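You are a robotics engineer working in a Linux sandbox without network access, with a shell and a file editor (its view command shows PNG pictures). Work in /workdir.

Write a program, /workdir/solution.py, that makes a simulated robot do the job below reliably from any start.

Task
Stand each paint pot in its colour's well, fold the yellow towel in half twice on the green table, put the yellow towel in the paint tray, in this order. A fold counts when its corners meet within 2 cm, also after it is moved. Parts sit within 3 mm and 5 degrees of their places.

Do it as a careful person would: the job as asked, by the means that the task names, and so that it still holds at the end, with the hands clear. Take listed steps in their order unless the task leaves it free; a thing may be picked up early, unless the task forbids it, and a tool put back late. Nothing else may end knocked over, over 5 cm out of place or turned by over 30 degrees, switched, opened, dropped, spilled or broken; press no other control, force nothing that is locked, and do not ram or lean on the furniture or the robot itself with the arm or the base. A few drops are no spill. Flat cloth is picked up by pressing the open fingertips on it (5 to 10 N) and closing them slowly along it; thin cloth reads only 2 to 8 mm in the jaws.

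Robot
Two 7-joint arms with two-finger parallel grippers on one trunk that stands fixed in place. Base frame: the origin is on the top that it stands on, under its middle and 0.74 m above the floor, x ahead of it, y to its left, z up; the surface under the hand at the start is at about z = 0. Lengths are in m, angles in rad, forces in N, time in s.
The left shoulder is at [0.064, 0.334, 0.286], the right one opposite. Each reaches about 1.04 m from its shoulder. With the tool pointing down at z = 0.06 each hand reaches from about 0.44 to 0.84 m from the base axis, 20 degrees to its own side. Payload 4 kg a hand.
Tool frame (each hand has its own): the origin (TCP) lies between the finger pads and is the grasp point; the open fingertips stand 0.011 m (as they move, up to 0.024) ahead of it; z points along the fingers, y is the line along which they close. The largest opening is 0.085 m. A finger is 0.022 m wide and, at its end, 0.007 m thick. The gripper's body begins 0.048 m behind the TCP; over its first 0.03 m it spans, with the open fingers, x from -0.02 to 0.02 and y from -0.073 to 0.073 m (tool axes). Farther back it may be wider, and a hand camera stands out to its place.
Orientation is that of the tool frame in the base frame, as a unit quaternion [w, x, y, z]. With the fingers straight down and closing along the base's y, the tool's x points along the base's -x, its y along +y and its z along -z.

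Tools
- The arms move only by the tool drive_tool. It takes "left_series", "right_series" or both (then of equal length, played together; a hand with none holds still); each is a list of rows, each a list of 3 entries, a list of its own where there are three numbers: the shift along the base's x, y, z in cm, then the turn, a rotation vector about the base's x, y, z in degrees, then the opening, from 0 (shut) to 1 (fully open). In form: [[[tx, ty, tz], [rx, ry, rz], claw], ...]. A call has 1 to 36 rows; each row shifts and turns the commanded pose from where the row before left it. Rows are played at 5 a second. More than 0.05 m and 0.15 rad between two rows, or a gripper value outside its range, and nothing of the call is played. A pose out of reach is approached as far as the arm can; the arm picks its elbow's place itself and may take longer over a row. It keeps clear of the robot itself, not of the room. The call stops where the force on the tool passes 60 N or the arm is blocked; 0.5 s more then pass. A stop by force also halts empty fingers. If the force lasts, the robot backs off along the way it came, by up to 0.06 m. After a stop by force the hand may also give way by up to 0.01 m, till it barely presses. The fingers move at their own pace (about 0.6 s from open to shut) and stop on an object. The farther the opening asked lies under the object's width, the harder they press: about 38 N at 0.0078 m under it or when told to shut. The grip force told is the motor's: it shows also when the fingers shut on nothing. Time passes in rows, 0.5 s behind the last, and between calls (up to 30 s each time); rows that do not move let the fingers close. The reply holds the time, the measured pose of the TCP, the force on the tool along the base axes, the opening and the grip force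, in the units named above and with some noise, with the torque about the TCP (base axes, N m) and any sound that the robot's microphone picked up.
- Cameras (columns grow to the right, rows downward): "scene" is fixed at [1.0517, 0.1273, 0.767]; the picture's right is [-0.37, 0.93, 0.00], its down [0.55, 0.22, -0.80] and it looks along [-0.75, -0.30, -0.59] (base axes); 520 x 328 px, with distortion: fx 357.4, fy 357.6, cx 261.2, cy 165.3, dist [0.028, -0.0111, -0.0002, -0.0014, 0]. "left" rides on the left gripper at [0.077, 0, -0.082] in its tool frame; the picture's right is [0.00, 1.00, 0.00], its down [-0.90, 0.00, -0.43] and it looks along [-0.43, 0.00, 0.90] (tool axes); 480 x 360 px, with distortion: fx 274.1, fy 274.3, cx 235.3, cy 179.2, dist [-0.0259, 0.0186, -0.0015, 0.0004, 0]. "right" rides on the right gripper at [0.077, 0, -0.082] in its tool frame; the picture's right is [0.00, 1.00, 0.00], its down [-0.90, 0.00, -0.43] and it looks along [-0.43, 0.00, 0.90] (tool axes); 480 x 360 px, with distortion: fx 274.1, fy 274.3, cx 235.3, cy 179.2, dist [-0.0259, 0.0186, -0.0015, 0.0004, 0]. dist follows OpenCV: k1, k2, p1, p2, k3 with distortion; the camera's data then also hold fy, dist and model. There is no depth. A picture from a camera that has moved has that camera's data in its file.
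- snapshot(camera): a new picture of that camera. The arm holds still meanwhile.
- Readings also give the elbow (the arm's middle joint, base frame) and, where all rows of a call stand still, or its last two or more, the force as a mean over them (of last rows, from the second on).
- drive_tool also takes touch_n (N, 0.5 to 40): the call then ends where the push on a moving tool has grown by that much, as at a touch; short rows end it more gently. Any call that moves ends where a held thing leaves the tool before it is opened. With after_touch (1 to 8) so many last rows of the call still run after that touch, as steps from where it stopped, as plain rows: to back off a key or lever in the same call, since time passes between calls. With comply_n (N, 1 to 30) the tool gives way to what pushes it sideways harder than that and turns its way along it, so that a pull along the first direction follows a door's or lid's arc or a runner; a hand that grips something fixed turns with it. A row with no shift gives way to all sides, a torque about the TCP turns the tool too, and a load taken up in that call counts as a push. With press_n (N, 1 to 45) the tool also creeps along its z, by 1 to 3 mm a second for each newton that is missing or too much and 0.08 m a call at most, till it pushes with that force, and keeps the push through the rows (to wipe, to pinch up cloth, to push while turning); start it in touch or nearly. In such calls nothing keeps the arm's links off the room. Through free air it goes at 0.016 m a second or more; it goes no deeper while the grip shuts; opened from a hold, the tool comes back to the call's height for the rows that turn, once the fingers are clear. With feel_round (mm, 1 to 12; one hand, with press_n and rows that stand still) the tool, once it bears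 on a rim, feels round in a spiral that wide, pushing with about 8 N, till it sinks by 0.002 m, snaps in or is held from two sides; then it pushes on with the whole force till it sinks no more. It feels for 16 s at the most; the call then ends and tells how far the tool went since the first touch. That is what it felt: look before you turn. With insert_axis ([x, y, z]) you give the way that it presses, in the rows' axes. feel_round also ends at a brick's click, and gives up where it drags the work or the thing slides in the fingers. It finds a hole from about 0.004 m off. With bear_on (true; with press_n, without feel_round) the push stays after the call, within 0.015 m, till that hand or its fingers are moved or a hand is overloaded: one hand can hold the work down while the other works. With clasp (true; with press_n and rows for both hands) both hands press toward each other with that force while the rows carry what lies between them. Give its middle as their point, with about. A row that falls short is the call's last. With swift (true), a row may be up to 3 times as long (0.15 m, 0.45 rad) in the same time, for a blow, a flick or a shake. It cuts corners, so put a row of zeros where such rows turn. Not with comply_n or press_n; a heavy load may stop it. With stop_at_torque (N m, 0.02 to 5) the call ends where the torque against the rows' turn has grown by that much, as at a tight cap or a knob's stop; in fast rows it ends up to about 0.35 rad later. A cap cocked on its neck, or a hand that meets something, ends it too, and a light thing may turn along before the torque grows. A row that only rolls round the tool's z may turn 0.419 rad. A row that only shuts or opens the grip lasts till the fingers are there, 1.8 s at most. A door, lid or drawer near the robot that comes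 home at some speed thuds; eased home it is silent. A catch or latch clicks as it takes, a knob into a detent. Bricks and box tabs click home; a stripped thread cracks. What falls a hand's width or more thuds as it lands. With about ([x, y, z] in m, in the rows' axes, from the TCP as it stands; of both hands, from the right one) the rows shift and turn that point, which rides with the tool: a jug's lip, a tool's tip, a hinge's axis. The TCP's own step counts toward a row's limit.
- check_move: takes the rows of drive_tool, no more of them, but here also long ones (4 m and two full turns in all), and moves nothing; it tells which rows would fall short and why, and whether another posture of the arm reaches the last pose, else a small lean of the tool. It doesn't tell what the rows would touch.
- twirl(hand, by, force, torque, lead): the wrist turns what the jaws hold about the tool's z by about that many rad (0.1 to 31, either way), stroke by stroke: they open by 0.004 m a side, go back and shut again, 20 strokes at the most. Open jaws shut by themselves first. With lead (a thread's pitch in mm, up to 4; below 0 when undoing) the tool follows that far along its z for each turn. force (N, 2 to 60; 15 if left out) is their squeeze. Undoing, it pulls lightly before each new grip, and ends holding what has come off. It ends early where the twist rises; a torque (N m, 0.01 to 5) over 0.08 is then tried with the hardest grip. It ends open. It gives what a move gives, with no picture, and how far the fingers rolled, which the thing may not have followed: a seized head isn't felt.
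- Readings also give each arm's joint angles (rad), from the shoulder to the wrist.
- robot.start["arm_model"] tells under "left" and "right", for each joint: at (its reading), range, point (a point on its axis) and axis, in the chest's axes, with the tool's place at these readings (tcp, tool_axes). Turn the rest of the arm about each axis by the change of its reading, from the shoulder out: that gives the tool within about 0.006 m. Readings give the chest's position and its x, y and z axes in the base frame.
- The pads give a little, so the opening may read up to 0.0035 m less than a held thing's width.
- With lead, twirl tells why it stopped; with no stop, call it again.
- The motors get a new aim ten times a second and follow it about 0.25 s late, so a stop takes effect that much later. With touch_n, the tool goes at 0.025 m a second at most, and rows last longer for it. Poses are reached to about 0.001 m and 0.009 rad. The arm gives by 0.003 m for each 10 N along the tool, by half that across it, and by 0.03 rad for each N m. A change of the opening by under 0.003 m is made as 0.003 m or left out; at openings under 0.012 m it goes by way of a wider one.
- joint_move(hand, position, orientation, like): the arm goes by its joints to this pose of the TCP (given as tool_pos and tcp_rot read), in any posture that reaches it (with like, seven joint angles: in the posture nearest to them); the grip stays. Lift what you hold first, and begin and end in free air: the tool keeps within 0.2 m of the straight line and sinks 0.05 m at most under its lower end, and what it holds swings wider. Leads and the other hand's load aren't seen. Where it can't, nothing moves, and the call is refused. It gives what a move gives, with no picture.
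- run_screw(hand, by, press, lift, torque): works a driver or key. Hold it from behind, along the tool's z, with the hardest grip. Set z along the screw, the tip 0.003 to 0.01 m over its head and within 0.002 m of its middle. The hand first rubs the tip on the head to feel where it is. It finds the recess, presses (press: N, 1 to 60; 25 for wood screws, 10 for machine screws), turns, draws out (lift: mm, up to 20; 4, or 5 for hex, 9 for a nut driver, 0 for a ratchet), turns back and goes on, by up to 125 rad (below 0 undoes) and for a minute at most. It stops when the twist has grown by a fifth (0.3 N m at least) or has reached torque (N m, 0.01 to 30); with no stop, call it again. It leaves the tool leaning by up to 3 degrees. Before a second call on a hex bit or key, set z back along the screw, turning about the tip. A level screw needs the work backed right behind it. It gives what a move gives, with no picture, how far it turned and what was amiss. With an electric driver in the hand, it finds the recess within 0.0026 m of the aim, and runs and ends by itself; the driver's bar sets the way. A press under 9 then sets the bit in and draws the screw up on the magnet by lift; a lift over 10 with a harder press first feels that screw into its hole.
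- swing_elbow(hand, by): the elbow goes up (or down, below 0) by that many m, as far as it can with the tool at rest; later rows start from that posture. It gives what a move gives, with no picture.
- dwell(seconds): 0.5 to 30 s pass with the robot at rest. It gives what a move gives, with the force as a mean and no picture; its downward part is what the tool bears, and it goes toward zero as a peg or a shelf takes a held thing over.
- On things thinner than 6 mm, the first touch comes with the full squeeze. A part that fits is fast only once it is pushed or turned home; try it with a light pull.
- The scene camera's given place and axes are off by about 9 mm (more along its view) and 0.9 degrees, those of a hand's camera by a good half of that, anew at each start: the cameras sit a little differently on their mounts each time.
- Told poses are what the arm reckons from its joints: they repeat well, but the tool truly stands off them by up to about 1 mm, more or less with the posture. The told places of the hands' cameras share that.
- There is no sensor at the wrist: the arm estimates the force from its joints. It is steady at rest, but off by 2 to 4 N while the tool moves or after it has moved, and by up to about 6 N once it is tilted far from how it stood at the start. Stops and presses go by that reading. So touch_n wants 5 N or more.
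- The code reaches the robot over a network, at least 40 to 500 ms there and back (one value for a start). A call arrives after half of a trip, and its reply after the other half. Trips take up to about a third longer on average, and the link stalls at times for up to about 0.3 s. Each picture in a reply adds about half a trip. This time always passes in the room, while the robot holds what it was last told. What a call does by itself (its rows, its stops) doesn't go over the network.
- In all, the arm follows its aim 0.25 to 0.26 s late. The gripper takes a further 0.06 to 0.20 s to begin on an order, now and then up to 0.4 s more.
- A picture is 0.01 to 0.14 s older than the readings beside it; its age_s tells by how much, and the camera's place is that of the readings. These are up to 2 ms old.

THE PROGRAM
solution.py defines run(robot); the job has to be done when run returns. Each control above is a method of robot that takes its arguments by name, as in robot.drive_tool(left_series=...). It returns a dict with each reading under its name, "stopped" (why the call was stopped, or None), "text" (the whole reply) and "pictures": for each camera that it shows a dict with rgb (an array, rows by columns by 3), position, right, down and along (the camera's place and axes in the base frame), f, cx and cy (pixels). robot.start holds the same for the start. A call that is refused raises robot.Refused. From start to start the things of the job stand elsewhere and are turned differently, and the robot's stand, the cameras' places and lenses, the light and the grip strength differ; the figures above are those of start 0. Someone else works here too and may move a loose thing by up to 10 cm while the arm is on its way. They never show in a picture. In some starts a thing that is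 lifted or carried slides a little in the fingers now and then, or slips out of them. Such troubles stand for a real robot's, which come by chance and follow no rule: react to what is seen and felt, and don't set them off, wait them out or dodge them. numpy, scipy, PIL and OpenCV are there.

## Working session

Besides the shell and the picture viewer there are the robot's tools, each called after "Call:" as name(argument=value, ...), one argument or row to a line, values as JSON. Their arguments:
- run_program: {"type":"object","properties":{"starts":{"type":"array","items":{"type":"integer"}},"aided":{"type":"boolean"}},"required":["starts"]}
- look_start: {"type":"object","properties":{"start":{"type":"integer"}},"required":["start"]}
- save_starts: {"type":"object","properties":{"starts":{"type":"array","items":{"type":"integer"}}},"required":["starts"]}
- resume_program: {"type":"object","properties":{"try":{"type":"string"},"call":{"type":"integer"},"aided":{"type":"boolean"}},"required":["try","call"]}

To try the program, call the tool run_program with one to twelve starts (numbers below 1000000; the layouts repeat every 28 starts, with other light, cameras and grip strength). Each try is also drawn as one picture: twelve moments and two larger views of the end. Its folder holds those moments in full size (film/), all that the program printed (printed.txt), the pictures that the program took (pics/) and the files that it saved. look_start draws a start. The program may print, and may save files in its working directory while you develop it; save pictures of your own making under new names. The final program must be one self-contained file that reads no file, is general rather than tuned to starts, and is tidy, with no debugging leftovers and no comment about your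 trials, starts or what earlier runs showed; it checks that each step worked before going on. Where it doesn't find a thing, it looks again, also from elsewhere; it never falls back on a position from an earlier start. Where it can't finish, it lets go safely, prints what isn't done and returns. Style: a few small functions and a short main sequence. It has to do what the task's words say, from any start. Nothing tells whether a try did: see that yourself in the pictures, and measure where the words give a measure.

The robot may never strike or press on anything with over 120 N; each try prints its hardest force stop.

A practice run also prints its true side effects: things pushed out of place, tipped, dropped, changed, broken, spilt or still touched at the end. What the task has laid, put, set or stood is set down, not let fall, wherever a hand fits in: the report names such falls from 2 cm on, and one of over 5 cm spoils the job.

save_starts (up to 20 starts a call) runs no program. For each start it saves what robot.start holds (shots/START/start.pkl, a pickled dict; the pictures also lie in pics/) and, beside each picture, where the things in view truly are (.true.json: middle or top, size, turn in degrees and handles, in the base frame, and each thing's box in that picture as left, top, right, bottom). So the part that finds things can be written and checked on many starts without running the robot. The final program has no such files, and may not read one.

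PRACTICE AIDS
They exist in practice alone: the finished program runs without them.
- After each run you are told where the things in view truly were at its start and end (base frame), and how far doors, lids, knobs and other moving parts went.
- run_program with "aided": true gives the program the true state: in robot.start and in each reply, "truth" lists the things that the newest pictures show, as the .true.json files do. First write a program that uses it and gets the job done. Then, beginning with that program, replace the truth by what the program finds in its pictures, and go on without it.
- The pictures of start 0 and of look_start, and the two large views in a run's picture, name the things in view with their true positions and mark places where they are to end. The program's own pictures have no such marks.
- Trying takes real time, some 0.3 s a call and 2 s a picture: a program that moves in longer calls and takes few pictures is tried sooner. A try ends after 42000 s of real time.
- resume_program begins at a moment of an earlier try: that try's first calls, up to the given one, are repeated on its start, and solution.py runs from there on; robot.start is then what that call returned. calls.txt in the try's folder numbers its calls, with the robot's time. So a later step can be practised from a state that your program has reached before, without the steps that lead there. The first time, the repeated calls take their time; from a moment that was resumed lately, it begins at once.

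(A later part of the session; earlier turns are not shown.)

View /workdir/viz/scenes0.png

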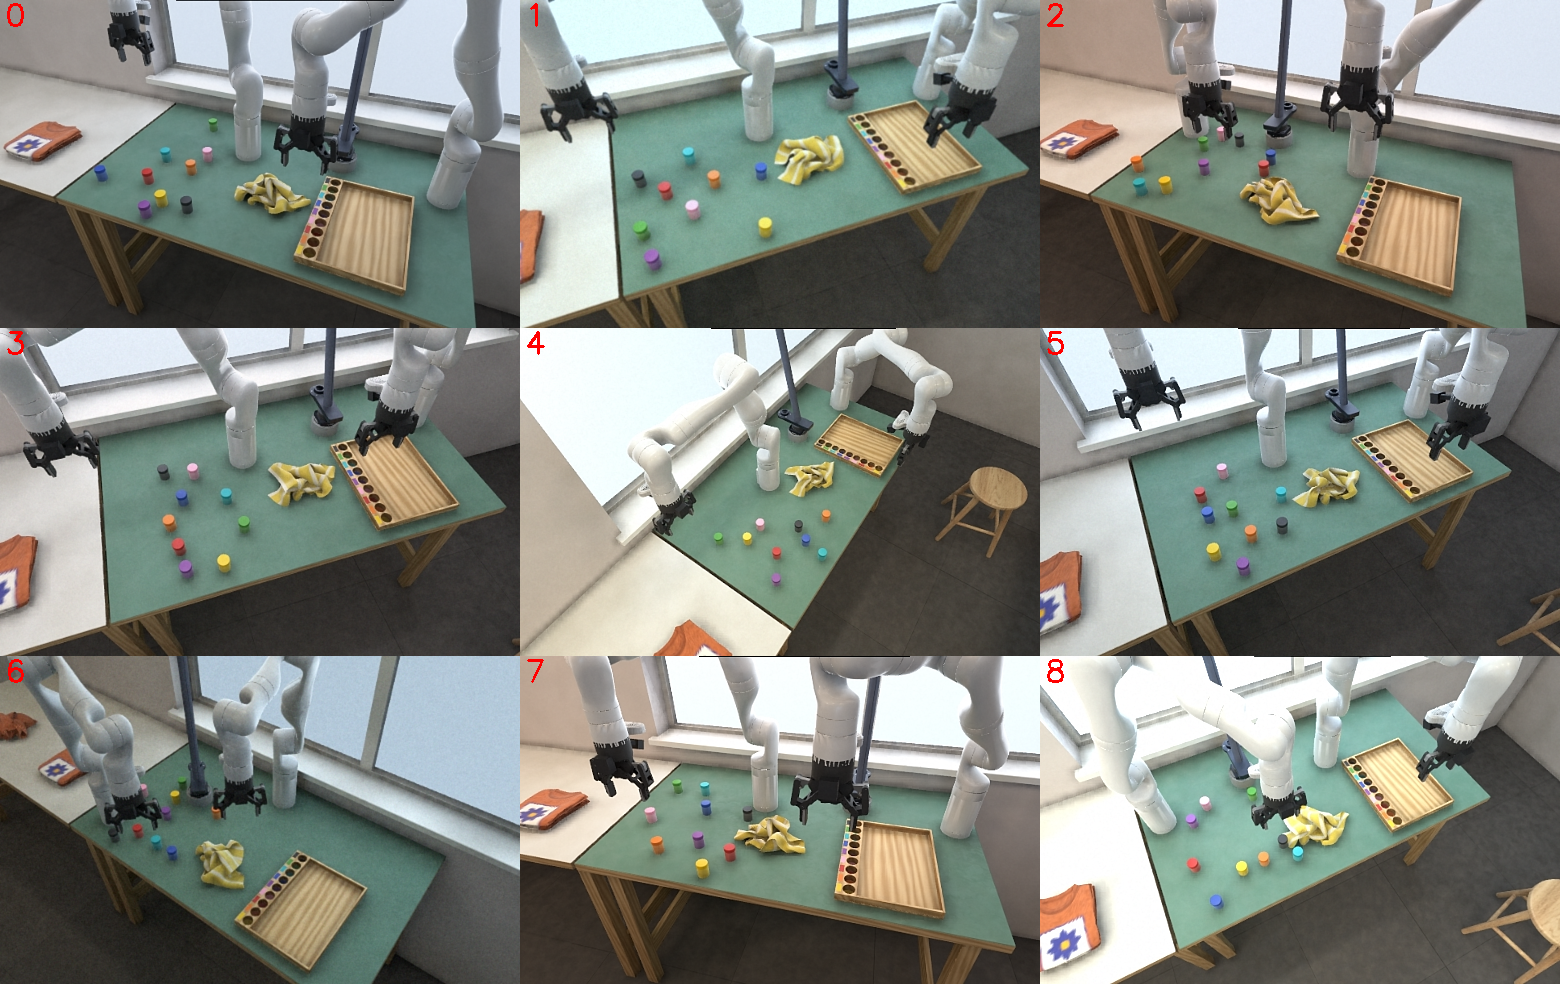

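View /workdir/viz/scenes1.png

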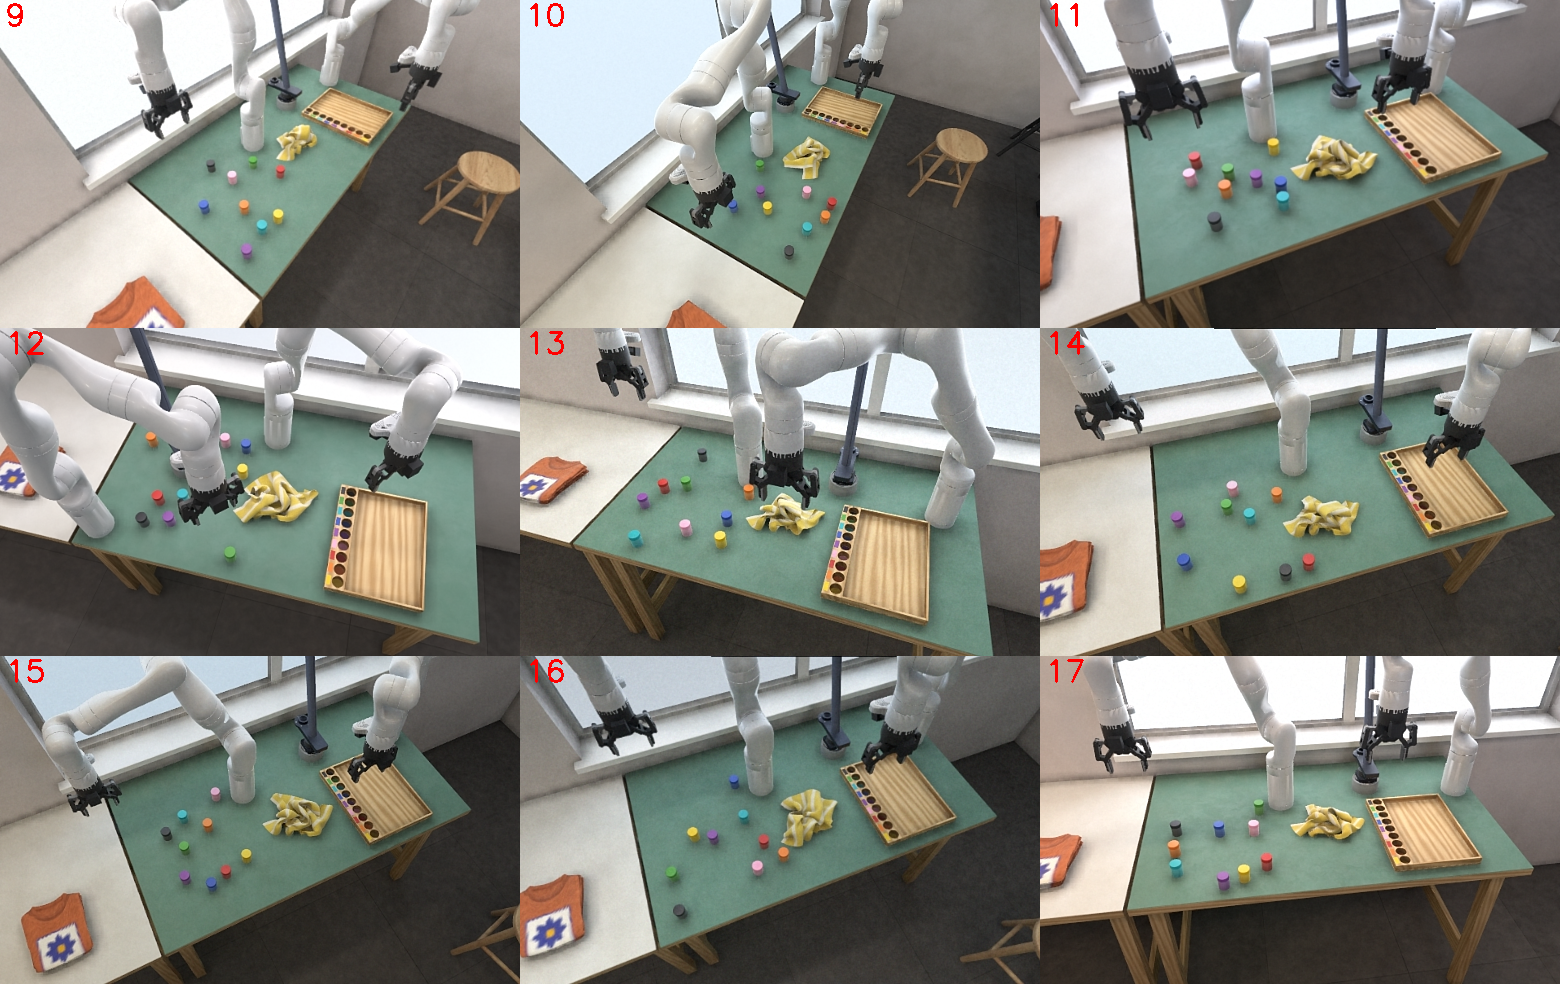

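View /workdir/viz/scenes2.png

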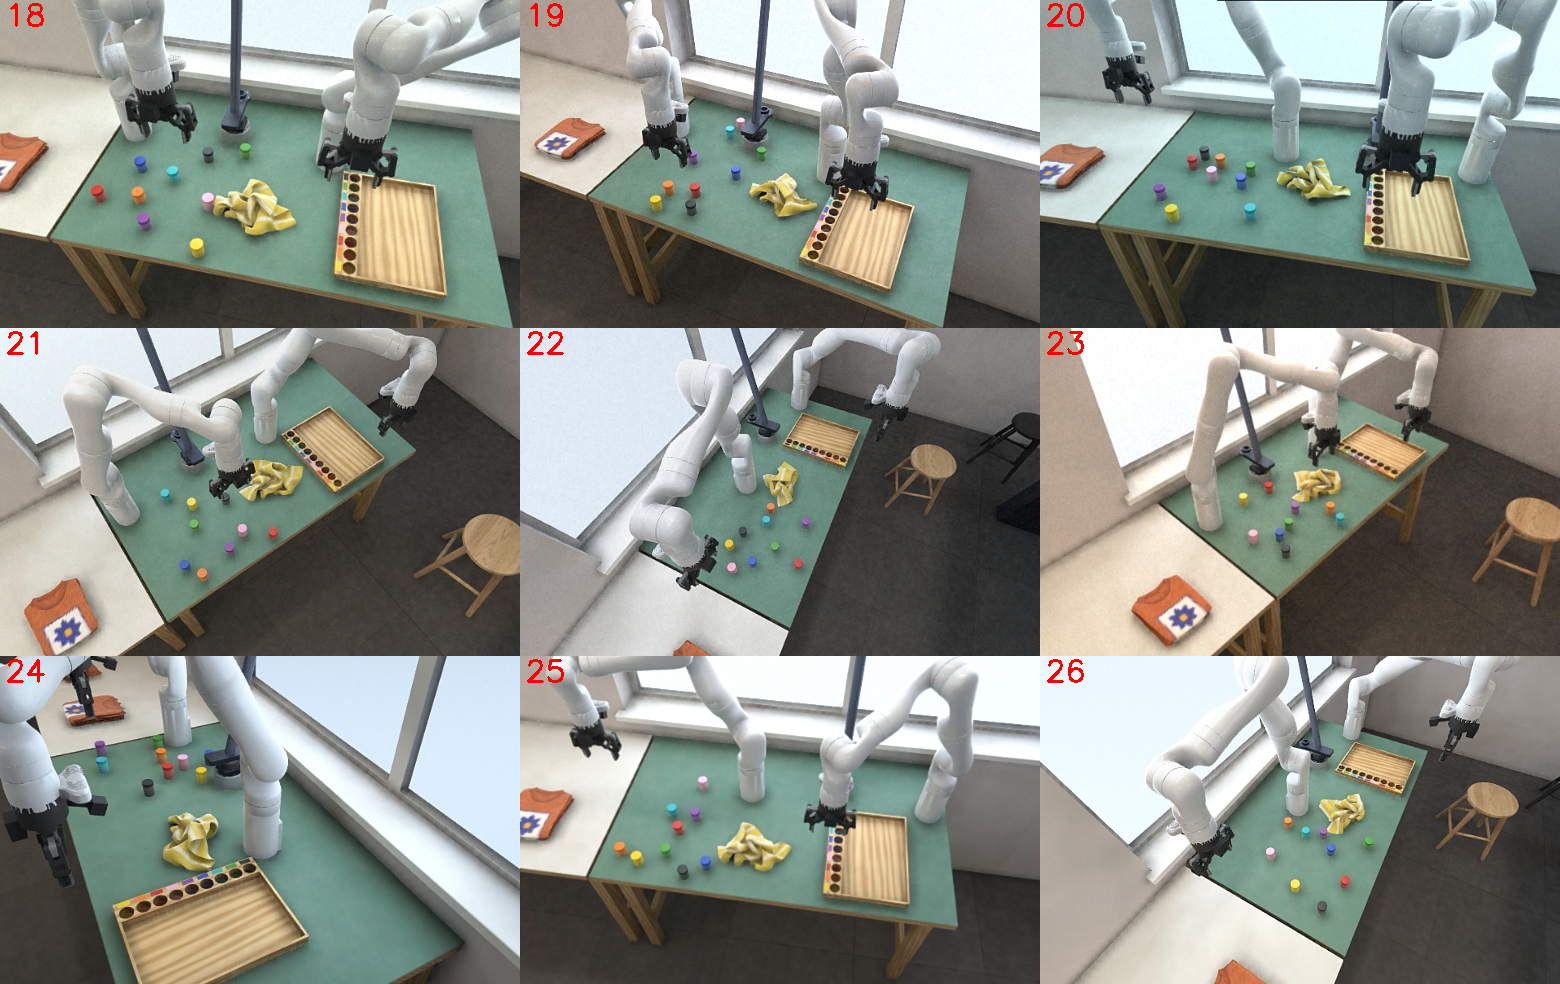

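Call:
look_start(
  start=12,
)

```text
clock: 0.0
left_tool_pos: [0.4959, 0.3727, 0.2779]
left_tcp_rot: [0.001, 0.0, 1.0, 0.0]
left_force: [0.0, 0.0, 0.0]
left_wrist_torque: [0.0, 0.0, 0.0]
left_finger_gap: 0.0852
left_finger_force: 0.0
left_joint angles: [0.335, 0.365, 0.62, 1.562, -0.218, 1.283, -2.827]
left_elbow: [0.2071, 0.2859, 0.6779]
right_tool_pos: [0.3738, -0.0458, 0.3186]
right_tcp_rot: [0.0, 0.0, 1.0, 0.0]
right_force: [0.0, 0.0, 0.0]
right_wrist_torque: [0.0, 0.0, 0.0]
right_finger_gap: 0.0852
right_finger_force: 0.1
right_joint angles: [0.637, 0.283, -0.129, 1.491, 0.037, 1.37, 2.372]
right_elbow: [0.1569, -0.2652, 0.6899]
chest position: [-0.0001, 0.0001, 0.2857]
chest axes: [[1.0, 0.0002, 0.0], [-0.0002, 1.0, 0.0], [0.0, 0.0, 1.0]]
pictures: runs/003_start12/pics/000_scene.png, runs/003_start12/pics/000_right.png, runs/003_start12/pics/000_left.png
```

```bash
cd /workdir; python3 -c "
import pickle, numpy as np, cv2, json
ims=[]
for i in [0,2,6,12,19,24]:
    s=pickle.load(open(f'shots/{i}/start.pkl','rb'))
    for c in ['left','right']:
        im=s['pictures'][c]['rgb'][:,:,::-1].copy()
        cv2.putText(im,f'{i}{c}',(5,25),0,1,(0,0,255),2)
        ims.append(im)
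cv2.imwrite(f'viz/hands.png',np.vstack([np.hstack(ims[r*4:r*4+4]) for r in range(3)]))
im=cv2.imread('runs/003_start12/pics/000_scene.png'); cv2.imwrite('viz/a.png',cv2.resize(im,None,fx=2.5,fy=2.5,interpolation=cv2.INTER_CUBIC))
"
```

```text
(no output)
```

View /workdir/viz/hands.png

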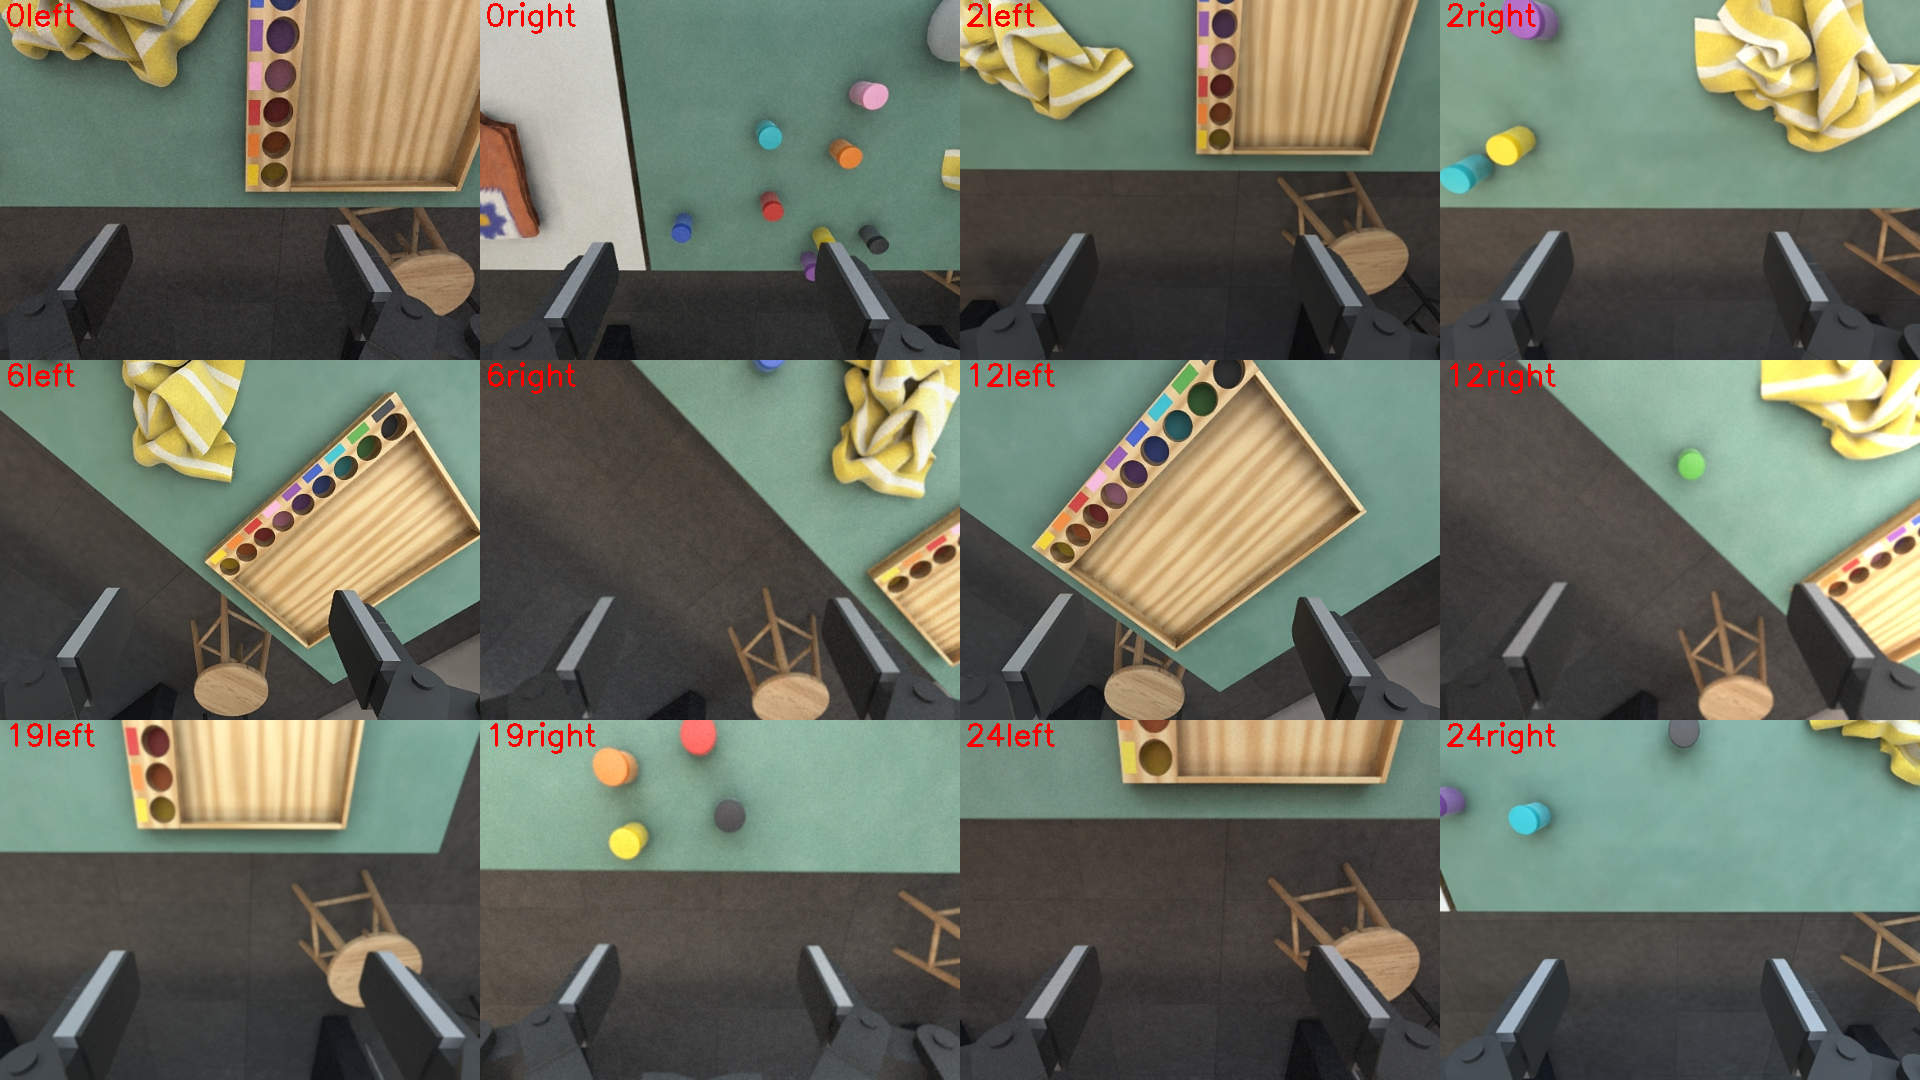

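View /workdir/viz/a.png

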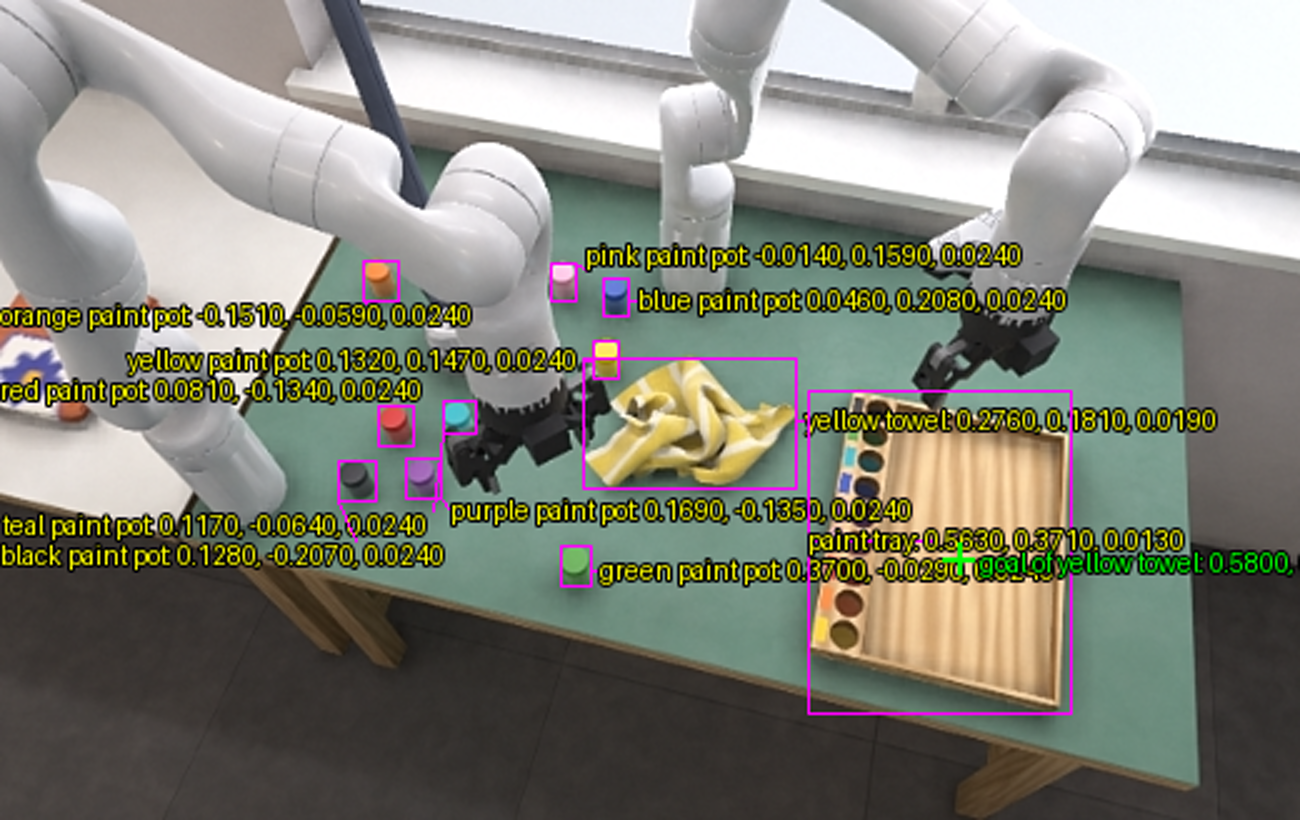

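```bash
mkdir -p /workdir/dev; cd /workdir; cat > dev/base0.py <<'EOF'
import numpy as np, cv2, time, pickle, os
from scipy.spatial.transform import Rotation as Rot
R0=np.diag([-1.,1.,-1.])
def down(yaw): return Rot.from_euler('z',yaw,degrees=True).as_matrix()@R0
def quat2R(q): return Rot.from_quat([q[1],q[2],q[3],q[0]]).as_matrix()
class Bot:
    def __init__(s,robot):
        s.r=robot; s.last=robot.start; s.grip={'left':1.,'right':1.}; s.truth=robot.start.get('truth')
    def pose(s,h): return np.array(s.last[h+'_tool_pos']),quat2R(s.last[h+'_tcp_rot'])
    def note(s,rep):
        s.last={**s.last,**rep}
        if rep.get('truth'): s.truth=rep['truth']
        return rep
    def rows(s,h,p,R,g,step=0.04,n=None):
        p0,Ra=s.pose(h)
        if R is None: R=Ra
        d=np.array(p)-p0; rv=Rot.from_matrix(R@Ra.T).as_rotvec()
        n=n or max(1,int(np.ceil(max(np.linalg.norm(d)/step,np.linalg.norm(rv)/0.14))))
        return [[list(d/n*100),list(np.degrees(rv/n)),g] for _ in range(n)]
    def go(s,h,p,R=None,g=None,step=0.04,**kw):
        if g is not None: s.grip[h]=g
        rows=s.rows(h,p,R,s.grip[h],step)
        for i in range(0,len(rows),36):
            t=time.time()
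            rep=s.note(s.r.drive_tool(**{h+'_series':rows[i:i+36]},**kw))
            print('go',h,np.round(p,3),'->',rep[h+'_tool_pos'],rep['stopped'],'F',rep[h+'_force'],'gap',rep[h+'_finger_gap'],'clock',rep['clock'],'real %.1f'%(time.time()-t),list(rep.get('pictures',{})))
            if rep['stopped']: break
        return rep
    def snap(s,c):
        t=time.time()
        rep=s.note(s.r.snapshot(camera=c)); print('snap',c,'real %.1f'%(time.time()-t), rep.get('clock'))
        return rep['pictures'][c]
    def towel(s):
        tr=s.truth['things'] if isinstance(s.truth,dict) else s.truth
        return [t for t in tr if 'towel' in t['name']][0]
EOF
cat > dev/exp1.py <<'EOF'
def run(robot):
    b=Bot(robot)
    print(os.getcwd(), os.listdir('.'), [a for a in dir(robot) if not a.startswith('_')])
    print(type(robot.start['truth']))
    rep=b.go('left',[0.40,0.25,0.35])
    print(rep['text']); print({k:v for k,v in rep.items() if k not in('text','pictures')})
    b.go('right',[0.40,-0.5,0.35])
    b.go('right',[0.38,-0.18,0.30])
    b.snap('right')
    tw=b.towel(); print(tw)
    c=np.array(tw['own_corners'][0]); cen=np.array(tw['centre'])
    u=(cen-c)[:2]; u/=np.linalg.norm(u)
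    p=c[:2]+u*0.02
    b.go('right',[p[0],p[1],0.12],down(90),g=0.5)
    b.snap('right')
    b.go('right',[p[0],p[1],0.04])
    rep=b.go('right',[p[0],p[1],0.0],touch_n=6)
    print(rep['text'])
    rows=[[[0,0,0],[0,0,0],g] for g in np.linspace(0.5,0,8)]+[[[0,0,0],[0,0,0],0]]*2
    rep=b.note(robot.drive_tool(right_series=rows,press_n=7)); b.grip['right']=0
    print(rep['text'])
    b.snap('right')
    b.go('right',[p[0],p[1],0.1],step=0.02)
    b.snap('right')
    b.go('right',[0.33,-0.2,0.55],step=0.03)
    b.snap('scene'); print(b.towel())
    b.snap('right')
    b.note(robot.dwell(seconds=3))
    b.snap('scene'); print(b.towel())
    print(robot.check_move(left_series=[[[-30,0,-30],[0,0,0],1]]))
EOF
cat dev/base0.py dev/exp1.py > solution.py
```

```text
(no output)
```

Call:
run_program(
  starts=[0],
  aided=true,
)

```text
start 0: the program ran to its end; ended at 34 s after 18 calls; force stops 0; side effects: none; picture: runs/004_start0/film.png
truly, at the start (base frame, m): yellow paint pot middle [0.405, -0.467, 0.024], turned -103.0 degrees; orange paint pot middle [0.235, -0.465, 0.024], turned 100.0 degrees; red paint pot middle [0.33, -0.571, 0.024], turned -37.0 degrees; pink paint pot middle [0.148, -0.45, 0.024], turned -28.0 degrees; purple paint pot middle [0.463, -0.483, 0.024], turned -162.0 degrees; blue paint pot middle [0.374, -0.725, 0.024], turned 22.0 degrees; teal paint pot middle [0.205, -0.586, 0.024], turned 17.0 degrees; green paint pot middle [-0.043, -0.53, 0.024], turned 102.0 degrees; black paint pot middle [0.401, -0.38, 0.024], turned -54.0 degrees; yellow towel middle [0.258, -0.171, 0.024], its own corners [[0.239, -0.29, 0.001], [0.306, -0.167, 0.001], [0.224, -0.055, 0.001], [0.139, -0.228, 0.001]], 23% lying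 open; green table top [0.151, -0.2, 0.0], turned -90.0 degrees; paint tray top [0.286, 0.135, 0.005], turned 90.0 degrees; paint tray middle [0.286, 0.11, 0.013], turned 90.0 degrees
truly, at the end (base frame, m): yellow paint pot middle [0.405, -0.467, 0.024], turned -103.0 degrees; orange paint pot middle [0.235, -0.465, 0.024], turned 100.0 degrees; red paint pot middle [0.33, -0.571, 0.024], turned -37.0 degrees; pink paint pot middle [0.148, -0.45, 0.024], turned -28.0 degrees; purple paint pot middle [0.463, -0.483, 0.024], turned -162.0 degrees; blue paint pot middle [0.374, -0.725, 0.024], turned 22.0 degrees; teal paint pot middle [0.205, -0.586, 0.024], turned 17.0 degrees; green paint pot middle [-0.043, -0.53, 0.024], turned 102.0 degrees; black paint pot middle [0.401, -0.38, 0.024], turned -54.0 degrees; yellow towel middle [0.258, -0.171, 0.024], its own corners [[0.239, -0.29, 0.001], [0.306, -0.167, 0.001], [0.224, -0.055, 0.001], [0.139, -0.228, 0.001]], 23% lying open; green table top [0.151, -0.2, 0.0], turned -90.0 degrees; paint tray top [0.286, 0.135, 0.005], turned 90.0 degrees; paint tray middle [0.286, 0.11, 0.013], turned 90.0 degrees
4, 0.001]], 'top_z': 0.087, 'own_corners': [[0.239, -0.29, 0.001], [0.306, -0.167, 0.001], [0.224, -0.055, 0.001], [0.139, -0.228, 0.001]], 'lies_open': 0.23}
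{'stopped': None, 'text': 'left hand would fall short: row 1 (row 1: joint 4 at its end (1 is at the shoulder); short by 0.142 m and 0.0 rad; no clear posture reaches the last pose from here)', 'left hand would fall short': 'row 1 (row 1: joint 4 at its end (1 is at the shoulder); short by 0.142 m and 0.0 rad; no clear posture reaches the last pose from here)', 'truth': [{'name': 'yellow paint pot', 'centre': [0.405, -0.467, 0.024], 'size': [0.034, 0.034, 0.047], 'yaw': -103.0, 'tilt': 0, 'foot_top_z': [0.0, 0.047]}, {'name': 'orange paint pot', 'centre': [0.235, -0.465, 0.024], 'size': [0.034, 0.034, 0.047], 'yaw': 100.0, 'tilt': 0, 'foot_top_z': [0.0, 0.047]}, {'name': 'red paint pot', 'centre': [0.33, -0.571, 0.024], 'size': [0.034, 0.034, 0.047], 'yaw': -37.0, 'tilt': 0, 'foot_top_z': [0.0, 0.047]}, {'name': 'pink paint pot', 'centre': [0.148, -0.45, 0.024], 'size': [0.034, 0.034, 0.047], 'yaw': -28.0, 'tilt': 0, 'foot_top_z': [0.0, 0.047]}, {'name': 'purple paint pot', 'centre': [0.463, -0.483, 0.024], 'size': [0.034, 0.034, 0.047], 'yaw': -162.0, 'tilt': 0, 'foot_top_z': [0.0, 0.047]}, {'name': 'blue paint pot', 'centre': [0.374, -0.725, 0.024], 'size': [0.034, 0.034, 0.047], 'yaw': 22.0, 'tilt': 0, 'foot_top_z': [0.0, 0.047]}, {'name': 'teal paint pot', 'centre': [0.205, -0.586, 0.024], 'size': [0.034, 0.034, 0.047], 'yaw': 17.0, 'tilt': 0, 'foot_top_z': [0.0, 0.047]}, {'name': 'green paint pot', 'centre': [-0.043, -0.53, 0.024], 'size': [0.034, 0.034, 0.047], 'yaw': 102.0, 'tilt': 0, 'foot_top_z': [0.0, 0.047]}, {'name': 'black paint pot', 'centre': [0.401, -0.38, 0.024], 'size': [0.034, 0.034, 0.047], 'yaw': -54.0, 'tilt': 0, 'foot_top_z': [0.0, 0.047]}, {'name': 'yellow towel', 'centre': [0.258, -0.171, 0.024], 'corners': [[0.334, -0.115, 0.027], [0.235, -0.043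, 0.001], [0.139, -0.228, 0.001], [0.269, -0.284, 0.001]], 'top_z': 0.087, 'own_corners': [[0.239, -0.29, 0.001], [0.306, -0.167, 0.001], [0.224, -0.055, 0.001], [0.139, -0.228, 0.001]], 'lies_open': 0.23}, {'name': 'green table', 'top': [0.151, -0.2, 0.0], 'size': [1.18, 0.68], 'yaw': -90.0}, {'name': 'paint tray', 'top': [0.286, 0.135, 0.005], 'size': [0.21, 0.338], 'yaw': 90.0}, {'name': 'paint tray', 'centre': [0.286, 0.11, 0.013], 'size': [0.272, 0.35, 0.026], 'yaw': 90.0, 'tilt': 0, 'foot_top_z': [0.0, 0.026]}], 'pictures': {}}
```

```bash
cd /workdir; ls -R runs/004_start0; cut -c1-700 runs/004_start0/printed.txt; cat runs/004_start0/calls.txt | cut -c1-150
```

```text
runs/004_start0:
calls.txt
film
film.png
pics
printed.txt
solution.py

runs/004_start0/film:
00_0s.png
01_6s.png
02_6s.png
03_15s.png
04_21s.png
05_21s.png
06_29s.png
07_29s.png
08_30s.png
09_34s.png
10_34s.png
11_34s.png

runs/004_start0/pics:
000_left.json
000_left.png
000_right.json
000_right.png
000_scene.json
000_scene.png
005_right.json
005_right.png
008_right.json
008_right.png
013_right.json
013_right.png
015_right.json
015_right.png
018_scene.json
018_scene.png
019_right.json
019_right.png
021_scene.json
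021_scene.png
/workdir/runs/004_start0 ['.link', 'solution.py', 'printed.txt', 'pics'] ['Refused', 'start']
<class 'list'>
go left [0.4  0.25 0.35] -> [0.4009, 0.2498, 0.3499] None F [-1.5, -0.3, 0.2] gap 0.0851 clock 2.9 real 12.8 []
clock: 2.9
left_tool_pos: [0.4009, 0.2498, 0.3499]
left_tcp_rot: [0.0, 0.001, 1.0, 0.0]
left_force: [-1.5, -0.3, 0.2]
left_wrist_torque: [0.14, -0.21, -0.23]
left_finger_gap: 0.0851
left_finger_force: 0.1
left_joint angles: [0.29, 0.091, 0.068, 1.625, -0.005, 1.428, 2.923]
left_elbow: [0.099, 0.3241, 0.7052]
right_tool_pos: [0.1687, -0.6628, 0.3471]
right_tcp_rot: [0.0, 0.0, 1.0, 0.0]
right_force: [-0.1, 0.0, 0.4]
right_wrist_torque: [-0.01, 0.0, 0.0]
right_finger_gap: 0.0851
right_finger_force: 0.0
right_joint angles: [-0.799, 0.089, 0.513, 1.644, -0.045, 1.417, -1.824]
right_elbow: [0.084, -0.3641, 0.705]
left joints allow a turn about the tool's z of: [0.175, -5.934]
chest position: [-0.0001, 0.0, 0.2859]
chest axes: [[1.0, 0.0, 0.0], [0.0, 1.0, 0.0], [0.0, 0.0, 1.0]]
{'stopped': None, 'clock': 2.9, 'left_tool_pos': [0.4009, 0.2498, 0.3499], 'left_tcp_rot': [0.0, 0.001, 1.0, 0.0], 'left_force': [-1.5, -0.3, 0.2], 'left_wrist_torque': [0.14, -0.21, -0.23], 'left_finger_gap': 0.0851, 'left_finger_force': 0.1, 'left_joint angles': [0.29, 0.091, 0.068, 1.625, -0.005, 1.428, 2.923], 'left_elbow': [0.099, 0.3241, 0.7052], 'right_tool_pos': [0.1687, -0.6628, 0.3471], 'right_tcp_rot': [0.0, 0.0, 1.0, 0.0], 'right_force': [-0.1, 0.0, 0.4], 'right_wrist_torque': [-0.01, 0.0, 0.0], 'right_finger_gap': 0.0851, 'right_finger_force': 0.0, 'right_joint angles': [-0.799, 0.089, 0.513, 1.644, -0.045, 1.417, -1.824], 'right_elbow': [0.084, -0.3641, 0.705], "left joints all
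go right [ 0.4  -0.5   0.35] -> [0.3995, -0.5007, 0.3503] None F [0.8, -1.4, 3.1] gap 0.0851 clock 5.9 real 7.7 []
go right [ 0.38 -0.18  0.3 ] -> [0.3806, -0.1805, 0.3003] None F [0.3, -0.2, 1.1] gap 0.0851 clock 10.4 real 13.1 []
snap right real 1.1 None
{'name': 'yellow towel', 'centre': [0.258, -0.171, 0.024], 'corners': [[0.334, -0.115, 0.027], [0.235, -0.043, 0.001], [0.139, -0.228, 0.001], [0.269, -0.284, 0.001]], 'top_z': 0.087, 'own_corners': [[0.239, -0.29, 0.001], [0.306, -0.167, 0.001], [0.224, -0.055, 0.001], [0.139, -0.228, 0.001]], 'lies_open': 0.23}
go right [ 0.242 -0.27   0.12 ] -> [0.247, -0.2664, 0.1267] None F [0.3, 0.0, 1.0] gap 0.0424 clock 15.1 real 10.9 []
snap right real 1.9 None
go right [ 0.242 -0.27   0.04 ] -> [0.2469, -0.2674, 0.1061] None F [1.6, -3.0, 1.2] gap 0.0424 clock 19.7 real 10.6 []
go right [ 0.242 -0.27   0.   ] -> [0.2463, -0.2676, 0.1051] None F [0.5, -1.0, 0.6] gap 0.0424 clock 20.8 real 3.0 []
clock: 20.8
left_tool_pos: [0.4008, 0.25, 0.3499]
left_tcp_rot: [0.0, 0.001, 1.0, 0.0]
left_force: [-1.4, -0.2, 0.2]
left_wrist_torque: [0.12, -0.2, -0.23]
left_finger_gap: 0.0851
left_finger_force: 0.1
left_joint angles: [0.29, 0.091, 0.068, 1.625, -0.005, 1.428, 2.923]
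left_elbow: [0.099, 0.3241, 0.7048]
right_tool_pos: [0.2463, -0.2676, 0.1051]
right_tcp_rot: [-0.001, -0.688, 0.726, 0.0]
right_force: [0.5, -1.0, 0.6]
right_wrist_torque: [-0.04, -0.11, 0.09]
right_finger_gap: 0.0424
right_finger_force: 0.0
right_joint angles: [-0.628, 0.401, -1.192, 2.529, 0.724, 0.581, -2.798]
right_elbow: [0.1829, -0.431, 0.6749]
right hand out of reach, approached as far as the arm can: row 1 (row 1: joint 4 at its end (1 is at the shoulder); short by 0.034 m and 0.0 rad)
right joints allow a turn about the tool's z of: [0.698, -6.283]
chest position: [-0.0001, 0.0, 0.2859]
chest axes: [[1.0, 0.0, 0.0], [0.0, 1.0, 0.0], [0.0, 0.0, 1.0]]
clock: 22.2
left_tool_pos: [0.4009, 0.25, 0.3499]
left_tcp_rot: [0.0, 0.001, 1.0, 0.0]
left_force: [-1.5, -0.3, 0.1]
left_mean force: [-1.52, -0.26, 0.2]
left_wrist_torque: [0.13, -0.21, -0.23]
left_finger_gap: 0.0851
left_finger_force: 0.0
left_joint angles: [0.29, 0.091, 0.068, 1.625, -0.005, 1.428, 2.923]
left_elbow: [0.099, 0.3241, 0.7048]
right_tool_pos: [0.2482, -0.2667, 0.1002]
right_tcp_rot: [-0.001, -0.688, 0.726, 0.0]
right_force: [-0.4, -0.2, -0.4]
right_mean force: [0.09, -0.78, -0.22]
right_wrist_torque: [-0.16, -0.39, 0.06]
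right_finger_gap: 0.0304
right_finger_force: 0.1
right_joint angles: [-0.583, 0.415, -1.145, 2.532, 0.756, 0.564, -2.827]
right_elbow: [0.1919, -0.428, 0.673]
right hand out of reach, approached as far as the arm can: row 3 (row 3: joint 4, 7 at its end (1 is at the shoulder); short by 0.0 m and 0.0 rad)
right joints allow a turn about the tool's z of: [0.0, -6.283]
chest position: [-0.0001, 0.0, 0.2859]
chest axes: [[1.0, 0.0, 0.0], [0.0, 1.0, 0.0], [0.0, 0.0, 1.0]]
snap right real 1.1 None
go right [ 0.242 -0.27   0.1  ] -> [0.2485, -0.2672, 0.1005] None F [0.4, -0.2, 0.0] gap 0.0 clock 23.8 real 3.8 []
snap right real 1.3 None
go right [ 0.33 -0.2   0.55] -> [0.3277, -0.2008, 0.5403] None F [1.7, -0.4, 2.6] gap 0.0 clock 29.4 real 12.5 []
snap scene real 1.5 None
{'name': 'yellow towel', 'centre': [0.258, -0.171, 0.024], 'corners': [[0.334, -0.115, 0.027], [0.235, -0.043, 0.001], [0.139, -0.228, 0.001], [0.269, -0.284, 0.001]], 'top_z': 0.087, 'own_corners': [[0.239, -0.29, 0.001], [0.306, -0.167, 0.001], [0.224, -0.055, 0.001], [0.139, -0.228, 0.001]], 'lies_open': 0.23}
snap right real 1.3 None
snap scene real 1.5 None
{'name': 'yellow towel', 'centre': [0.258, -0.171, 0.024], 'corners': [[0.334, -0.115, 0.027], [0.235, -0.043, 0.001], [0.139, -0.228, 0.001], [0.269, -0.284, 0.001]], 'top_z': 0.087, 'own_corners': [[0.239, -0.29, 0.001], [0.306, -0.167, 0.001], [0.224, -0.055, 0.001], [0.139, -0.228, 0.001]], 'lies_open': 0.23}
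{'stopped': None, 'text': 'left hand would fall short: row 1 (row 1: joint 4 at its end (1 is at the shoulder); short by 0.142 m and 0.0 rad; no clear posture reaches the last pose from here)', 'left hand would fall short': 'row 1 (row 1: joint 4 at its end (1 is at the shoulder); short by 0.142 m and 0.0 rad; no clear posture reaches the last pose from here)', 'truth': [{'name': 'yellow paint pot', 'centre': [0.405, -0.467, 0.024], 'size': [0.034, 0.034, 0.047], 'yaw': -103.0, 'tilt': 0, 'foot_top_z': [0.0, 0.047]}, {'name': 'orange paint pot', 'centre': [0.235, -0.465, 0.024], 'size': [0.034, 0.034, 0.047], 'yaw': 100.0, 'tilt': 0, 'foot_top_z': [0.0, 0.047]}, {'name': 'red paint pot', 'ce
1 2.9 s drive_tool
2 5.9 s drive_tool
3 10.4 s drive_tool
4 10.6 s snapshot
5 15.1 s drive_tool
6 15.3 s snapshot
7 19.7 s drive_tool
8 20.8 s drive_tool
9 22.2 s drive_tool
10 22.4 s snapshot
11 23.8 s drive_tool
12 24.1 s snapshot
13 29.4 s drive_tool
14 29.5 s snapshot
15 29.8 s snapshot
16 33.5 s dwell
17 33.6 s snapshot
18 33.9 s check_move
```

View /workdir/runs/004_start0/film.png

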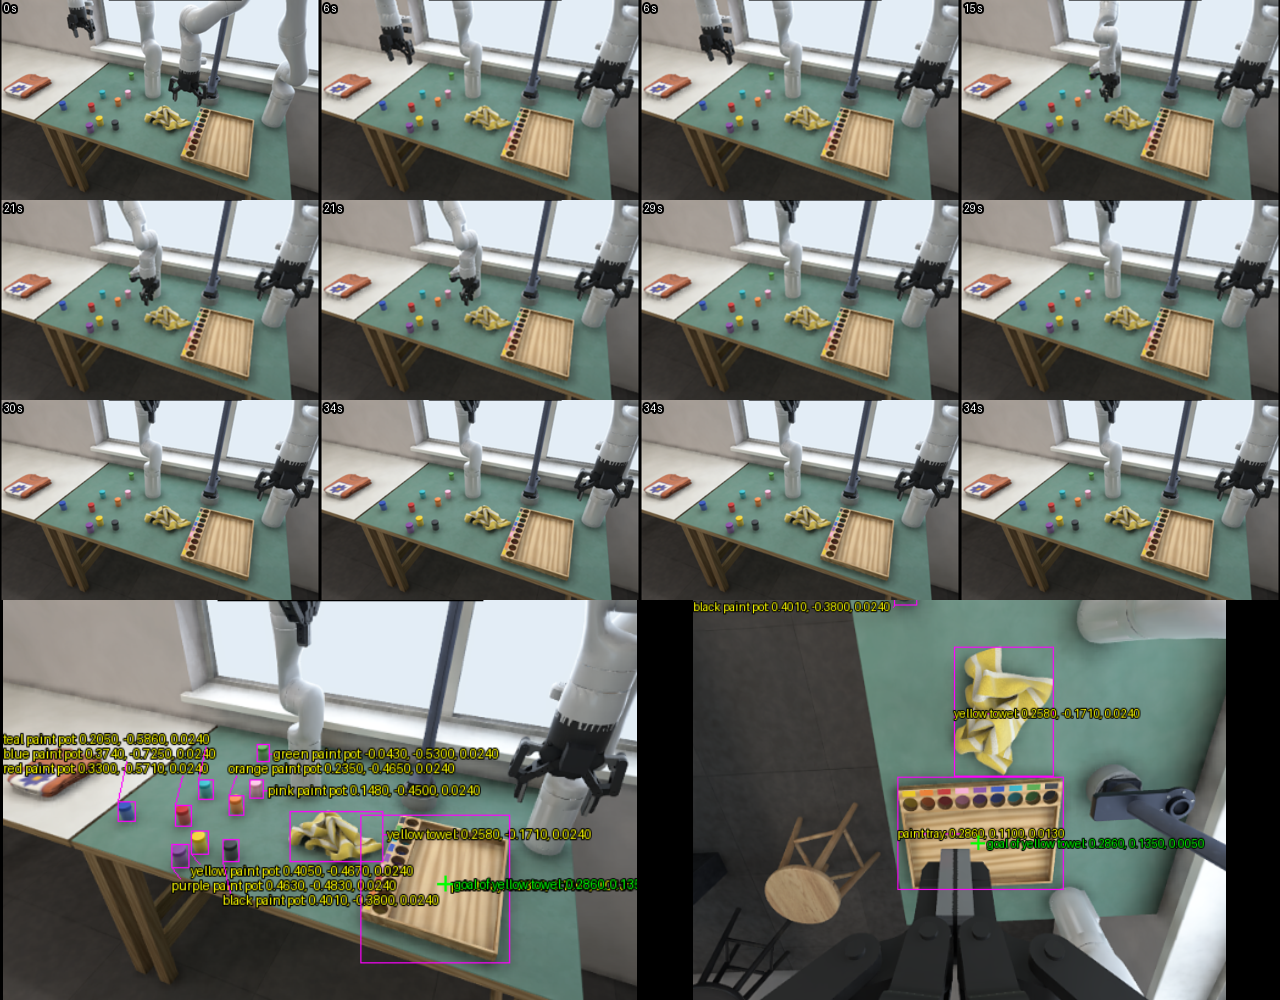

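```bash
cd /workdir; which gcc g++ cc clang tcc rustc go; pip list 2>/dev/null | head -40; python3 -V; python3 -c "
import pickle, numpy as np
from scipy.spatial.transform import Rotation as Rot
np.set_printoptions(precision=4,suppress=True)
for st in (0,12):
  s=pickle.load(open(f'shots/{st}/start.pkl','rb'))
  for h in ('left','right'):
    m=s['arm_model'][h]
    P=np.array(m['point']);A=np.array(m['axis']);tcp=np.array(m['tcp']);T=np.array(m['tool_axes'])
    R=np.eye(3);t=np.zeros(3);out=[]
    for i in range(7):
        out.append((R@P[i]+t,R@A[i]))
        Ri=Rot.from_rotvec(A[i]*(0-m['at'][i])).as_matrix()
        t=t+R@(P[i]-Ri@P[i]);R=R@Ri
    print(h)
    for o in out: print('  ',o)
    print('  tcp',R@tcp+t,(R@T.T).round(2).tolist())
"
```

```text
Python 3.13.15
left
   (array([ 0.06  ,  0.33  , -0.1283]), array([ 0.,  0., -1.]))
   (array([ 0.0599,  0.3354, -0.    ]), array([-0.,  1.,  0.]))
   (array([0.06  , 0.3418, 0.2104]), array([ 0.0001, -0.    ,  1.    ]))
   (array([0.06  , 0.3354, 0.4208]), array([-0.,  1., -0.]))
   (array([0.0599, 0.329 , 0.6292]), array([-0.0001, -0.    ,  1.    ]))
   (array([0.0599, 0.3289, 0.7351]), array([-0.0001,  1.    ,  0.    ]))
   (array([0.0599, 0.3286, 0.9026]), array([-0., -0.,  1.]))
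  tcp [0.0599 0.3286 1.0446] [[-1.0, 0.0, -0.0], [-0.0, -1.0, -0.0], [-0.0, -0.0, 1.0]]
right
   (array([ 0.06  , -0.33  , -0.1283]), array([0., 0., 1.]))
   (array([ 0.0599, -0.3354,  0.    ]), array([0.0001, 0.9999, 0.    ]))
   (array([ 0.06  , -0.3417,  0.2105]), array([ 0.,  0., -1.]))
   (array([ 0.06  , -0.3354,  0.4208]), array([-0.,  1.,  0.]))
   (array([ 0.06  , -0.3291,  0.6292]), array([-0.    ,  0.0001, -1.    ]))
   (array([ 0.06  , -0.3289,  0.7352]), array([-0.    ,  1.    ,  0.0001]))
   (array([ 0.06  , -0.3287,  0.9027]), array([ 0.0001,  0.0001, -1.    ]))
  tcp [ 0.06   -0.3287  1.0447] [[-1.0, 0.0, -0.0], [-0.0, -1.0, -0.0], [-0.0, -0.0, 1.0]]
left
   (array([ 0.06  ,  0.33  , -0.1283]), array([ 0.,  0., -1.]))
   (array([0.06  , 0.3354, 0.    ]), array([-0.0001,  1.    ,  0.    ]))
   (array([0.06  , 0.3418, 0.2105]), array([-0.0001, -0.    ,  1.    ]))
   (array([0.0599, 0.3354, 0.4208]), array([0.0001, 1.    , 0.    ]))
   (array([0.0599, 0.329 , 0.6293]), array([-0.0001, -0.    ,  1.    ]))
   (array([0.0599, 0.3288, 0.7351]), array([0.0001, 1.    , 0.0001]))
   (array([0.0598, 0.3286, 0.9026]), array([-0.0001, -0.0001,  1.    ]))
  tcp [0.0598 0.3287 1.0446] [[-1.0, -0.0, -0.0], [0.0, -1.0, -0.0], [-0.0, -0.0, 1.0]]
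right
   (array([ 0.06  , -0.33  , -0.1283]), array([0., 0., 1.]))
   (array([ 0.06  , -0.3354, -0.    ]), array([0.0001, 1.    , 0.    ]))
   (array([ 0.06  , -0.3418,  0.2104]), array([-0.0001,  0.    , -1.    ]))
   (array([ 0.06  , -0.3354,  0.4208]), array([-0.0001,  1.    , -0.0001]))
   (array([ 0.0601, -0.329 ,  0.6292]), array([ 0.0001, -0.0001, -1.    ]))
   (array([ 0.0601, -0.3287,  0.7352]), array([-0.0001,  1.    , -0.    ]))
   (array([ 0.0601, -0.3286,  0.9026]), array([-0., -0., -1.]))
  tcp [ 0.0601 -0.3286  1.0447] [[-1.0, 0.0, 0.0], [-0.0, -1.0, 0.0], [0.0, 0.0, 1.0]]which: no gcc in (/usr/local/sbin:/usr/local/bin:/usr/sbin:/usr/bin:/sbin:/bin)
which: no g++ in (/usr/local/sbin:/usr/local/bin:/usr/sbin:/usr/bin:/sbin:/bin)
which: no cc in (/usr/local/sbin:/usr/local/bin:/usr/sbin:/usr/bin:/sbin:/bin)
which: no clang in (/usr/local/sbin:/usr/local/bin:/usr/sbin:/usr/bin:/sbin:/bin)
which: no tcc in (/usr/local/sbin:/usr/local/bin:/usr/sbin:/usr/bin:/sbin:/bin)
which: no rustc in (/usr/local/sbin:/usr/local/bin:/usr/sbin:/usr/bin:/sbin:/bin)
which: no go in (/usr/local/sbin:/usr/local/bin:/usr/sbin:/usr/bin:/sbin:/bin)
```

```bash
cd /workdir; python3 -c "
import cv2,numpy as np
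d='runs/004_start0/pics/'
ims=[cv2.imread(d+f) for f in ['005_right.png','008_right.png','013_right.png','019_right.png']]
cv2.imwrite('viz/a.png',cv2.resize(np.vstack([np.hstack(ims[:2]),np.hstack(ims[2:])]),None,fx=1.5,fy=1.5,interpolation=cv2.INTER_CUBIC))"; python3 -c "
import cv2; print(cv2.imread('/workdir/runs/004_start0/film/03_15s.png').shape)"
```

```text
(400, 640, 3)
```

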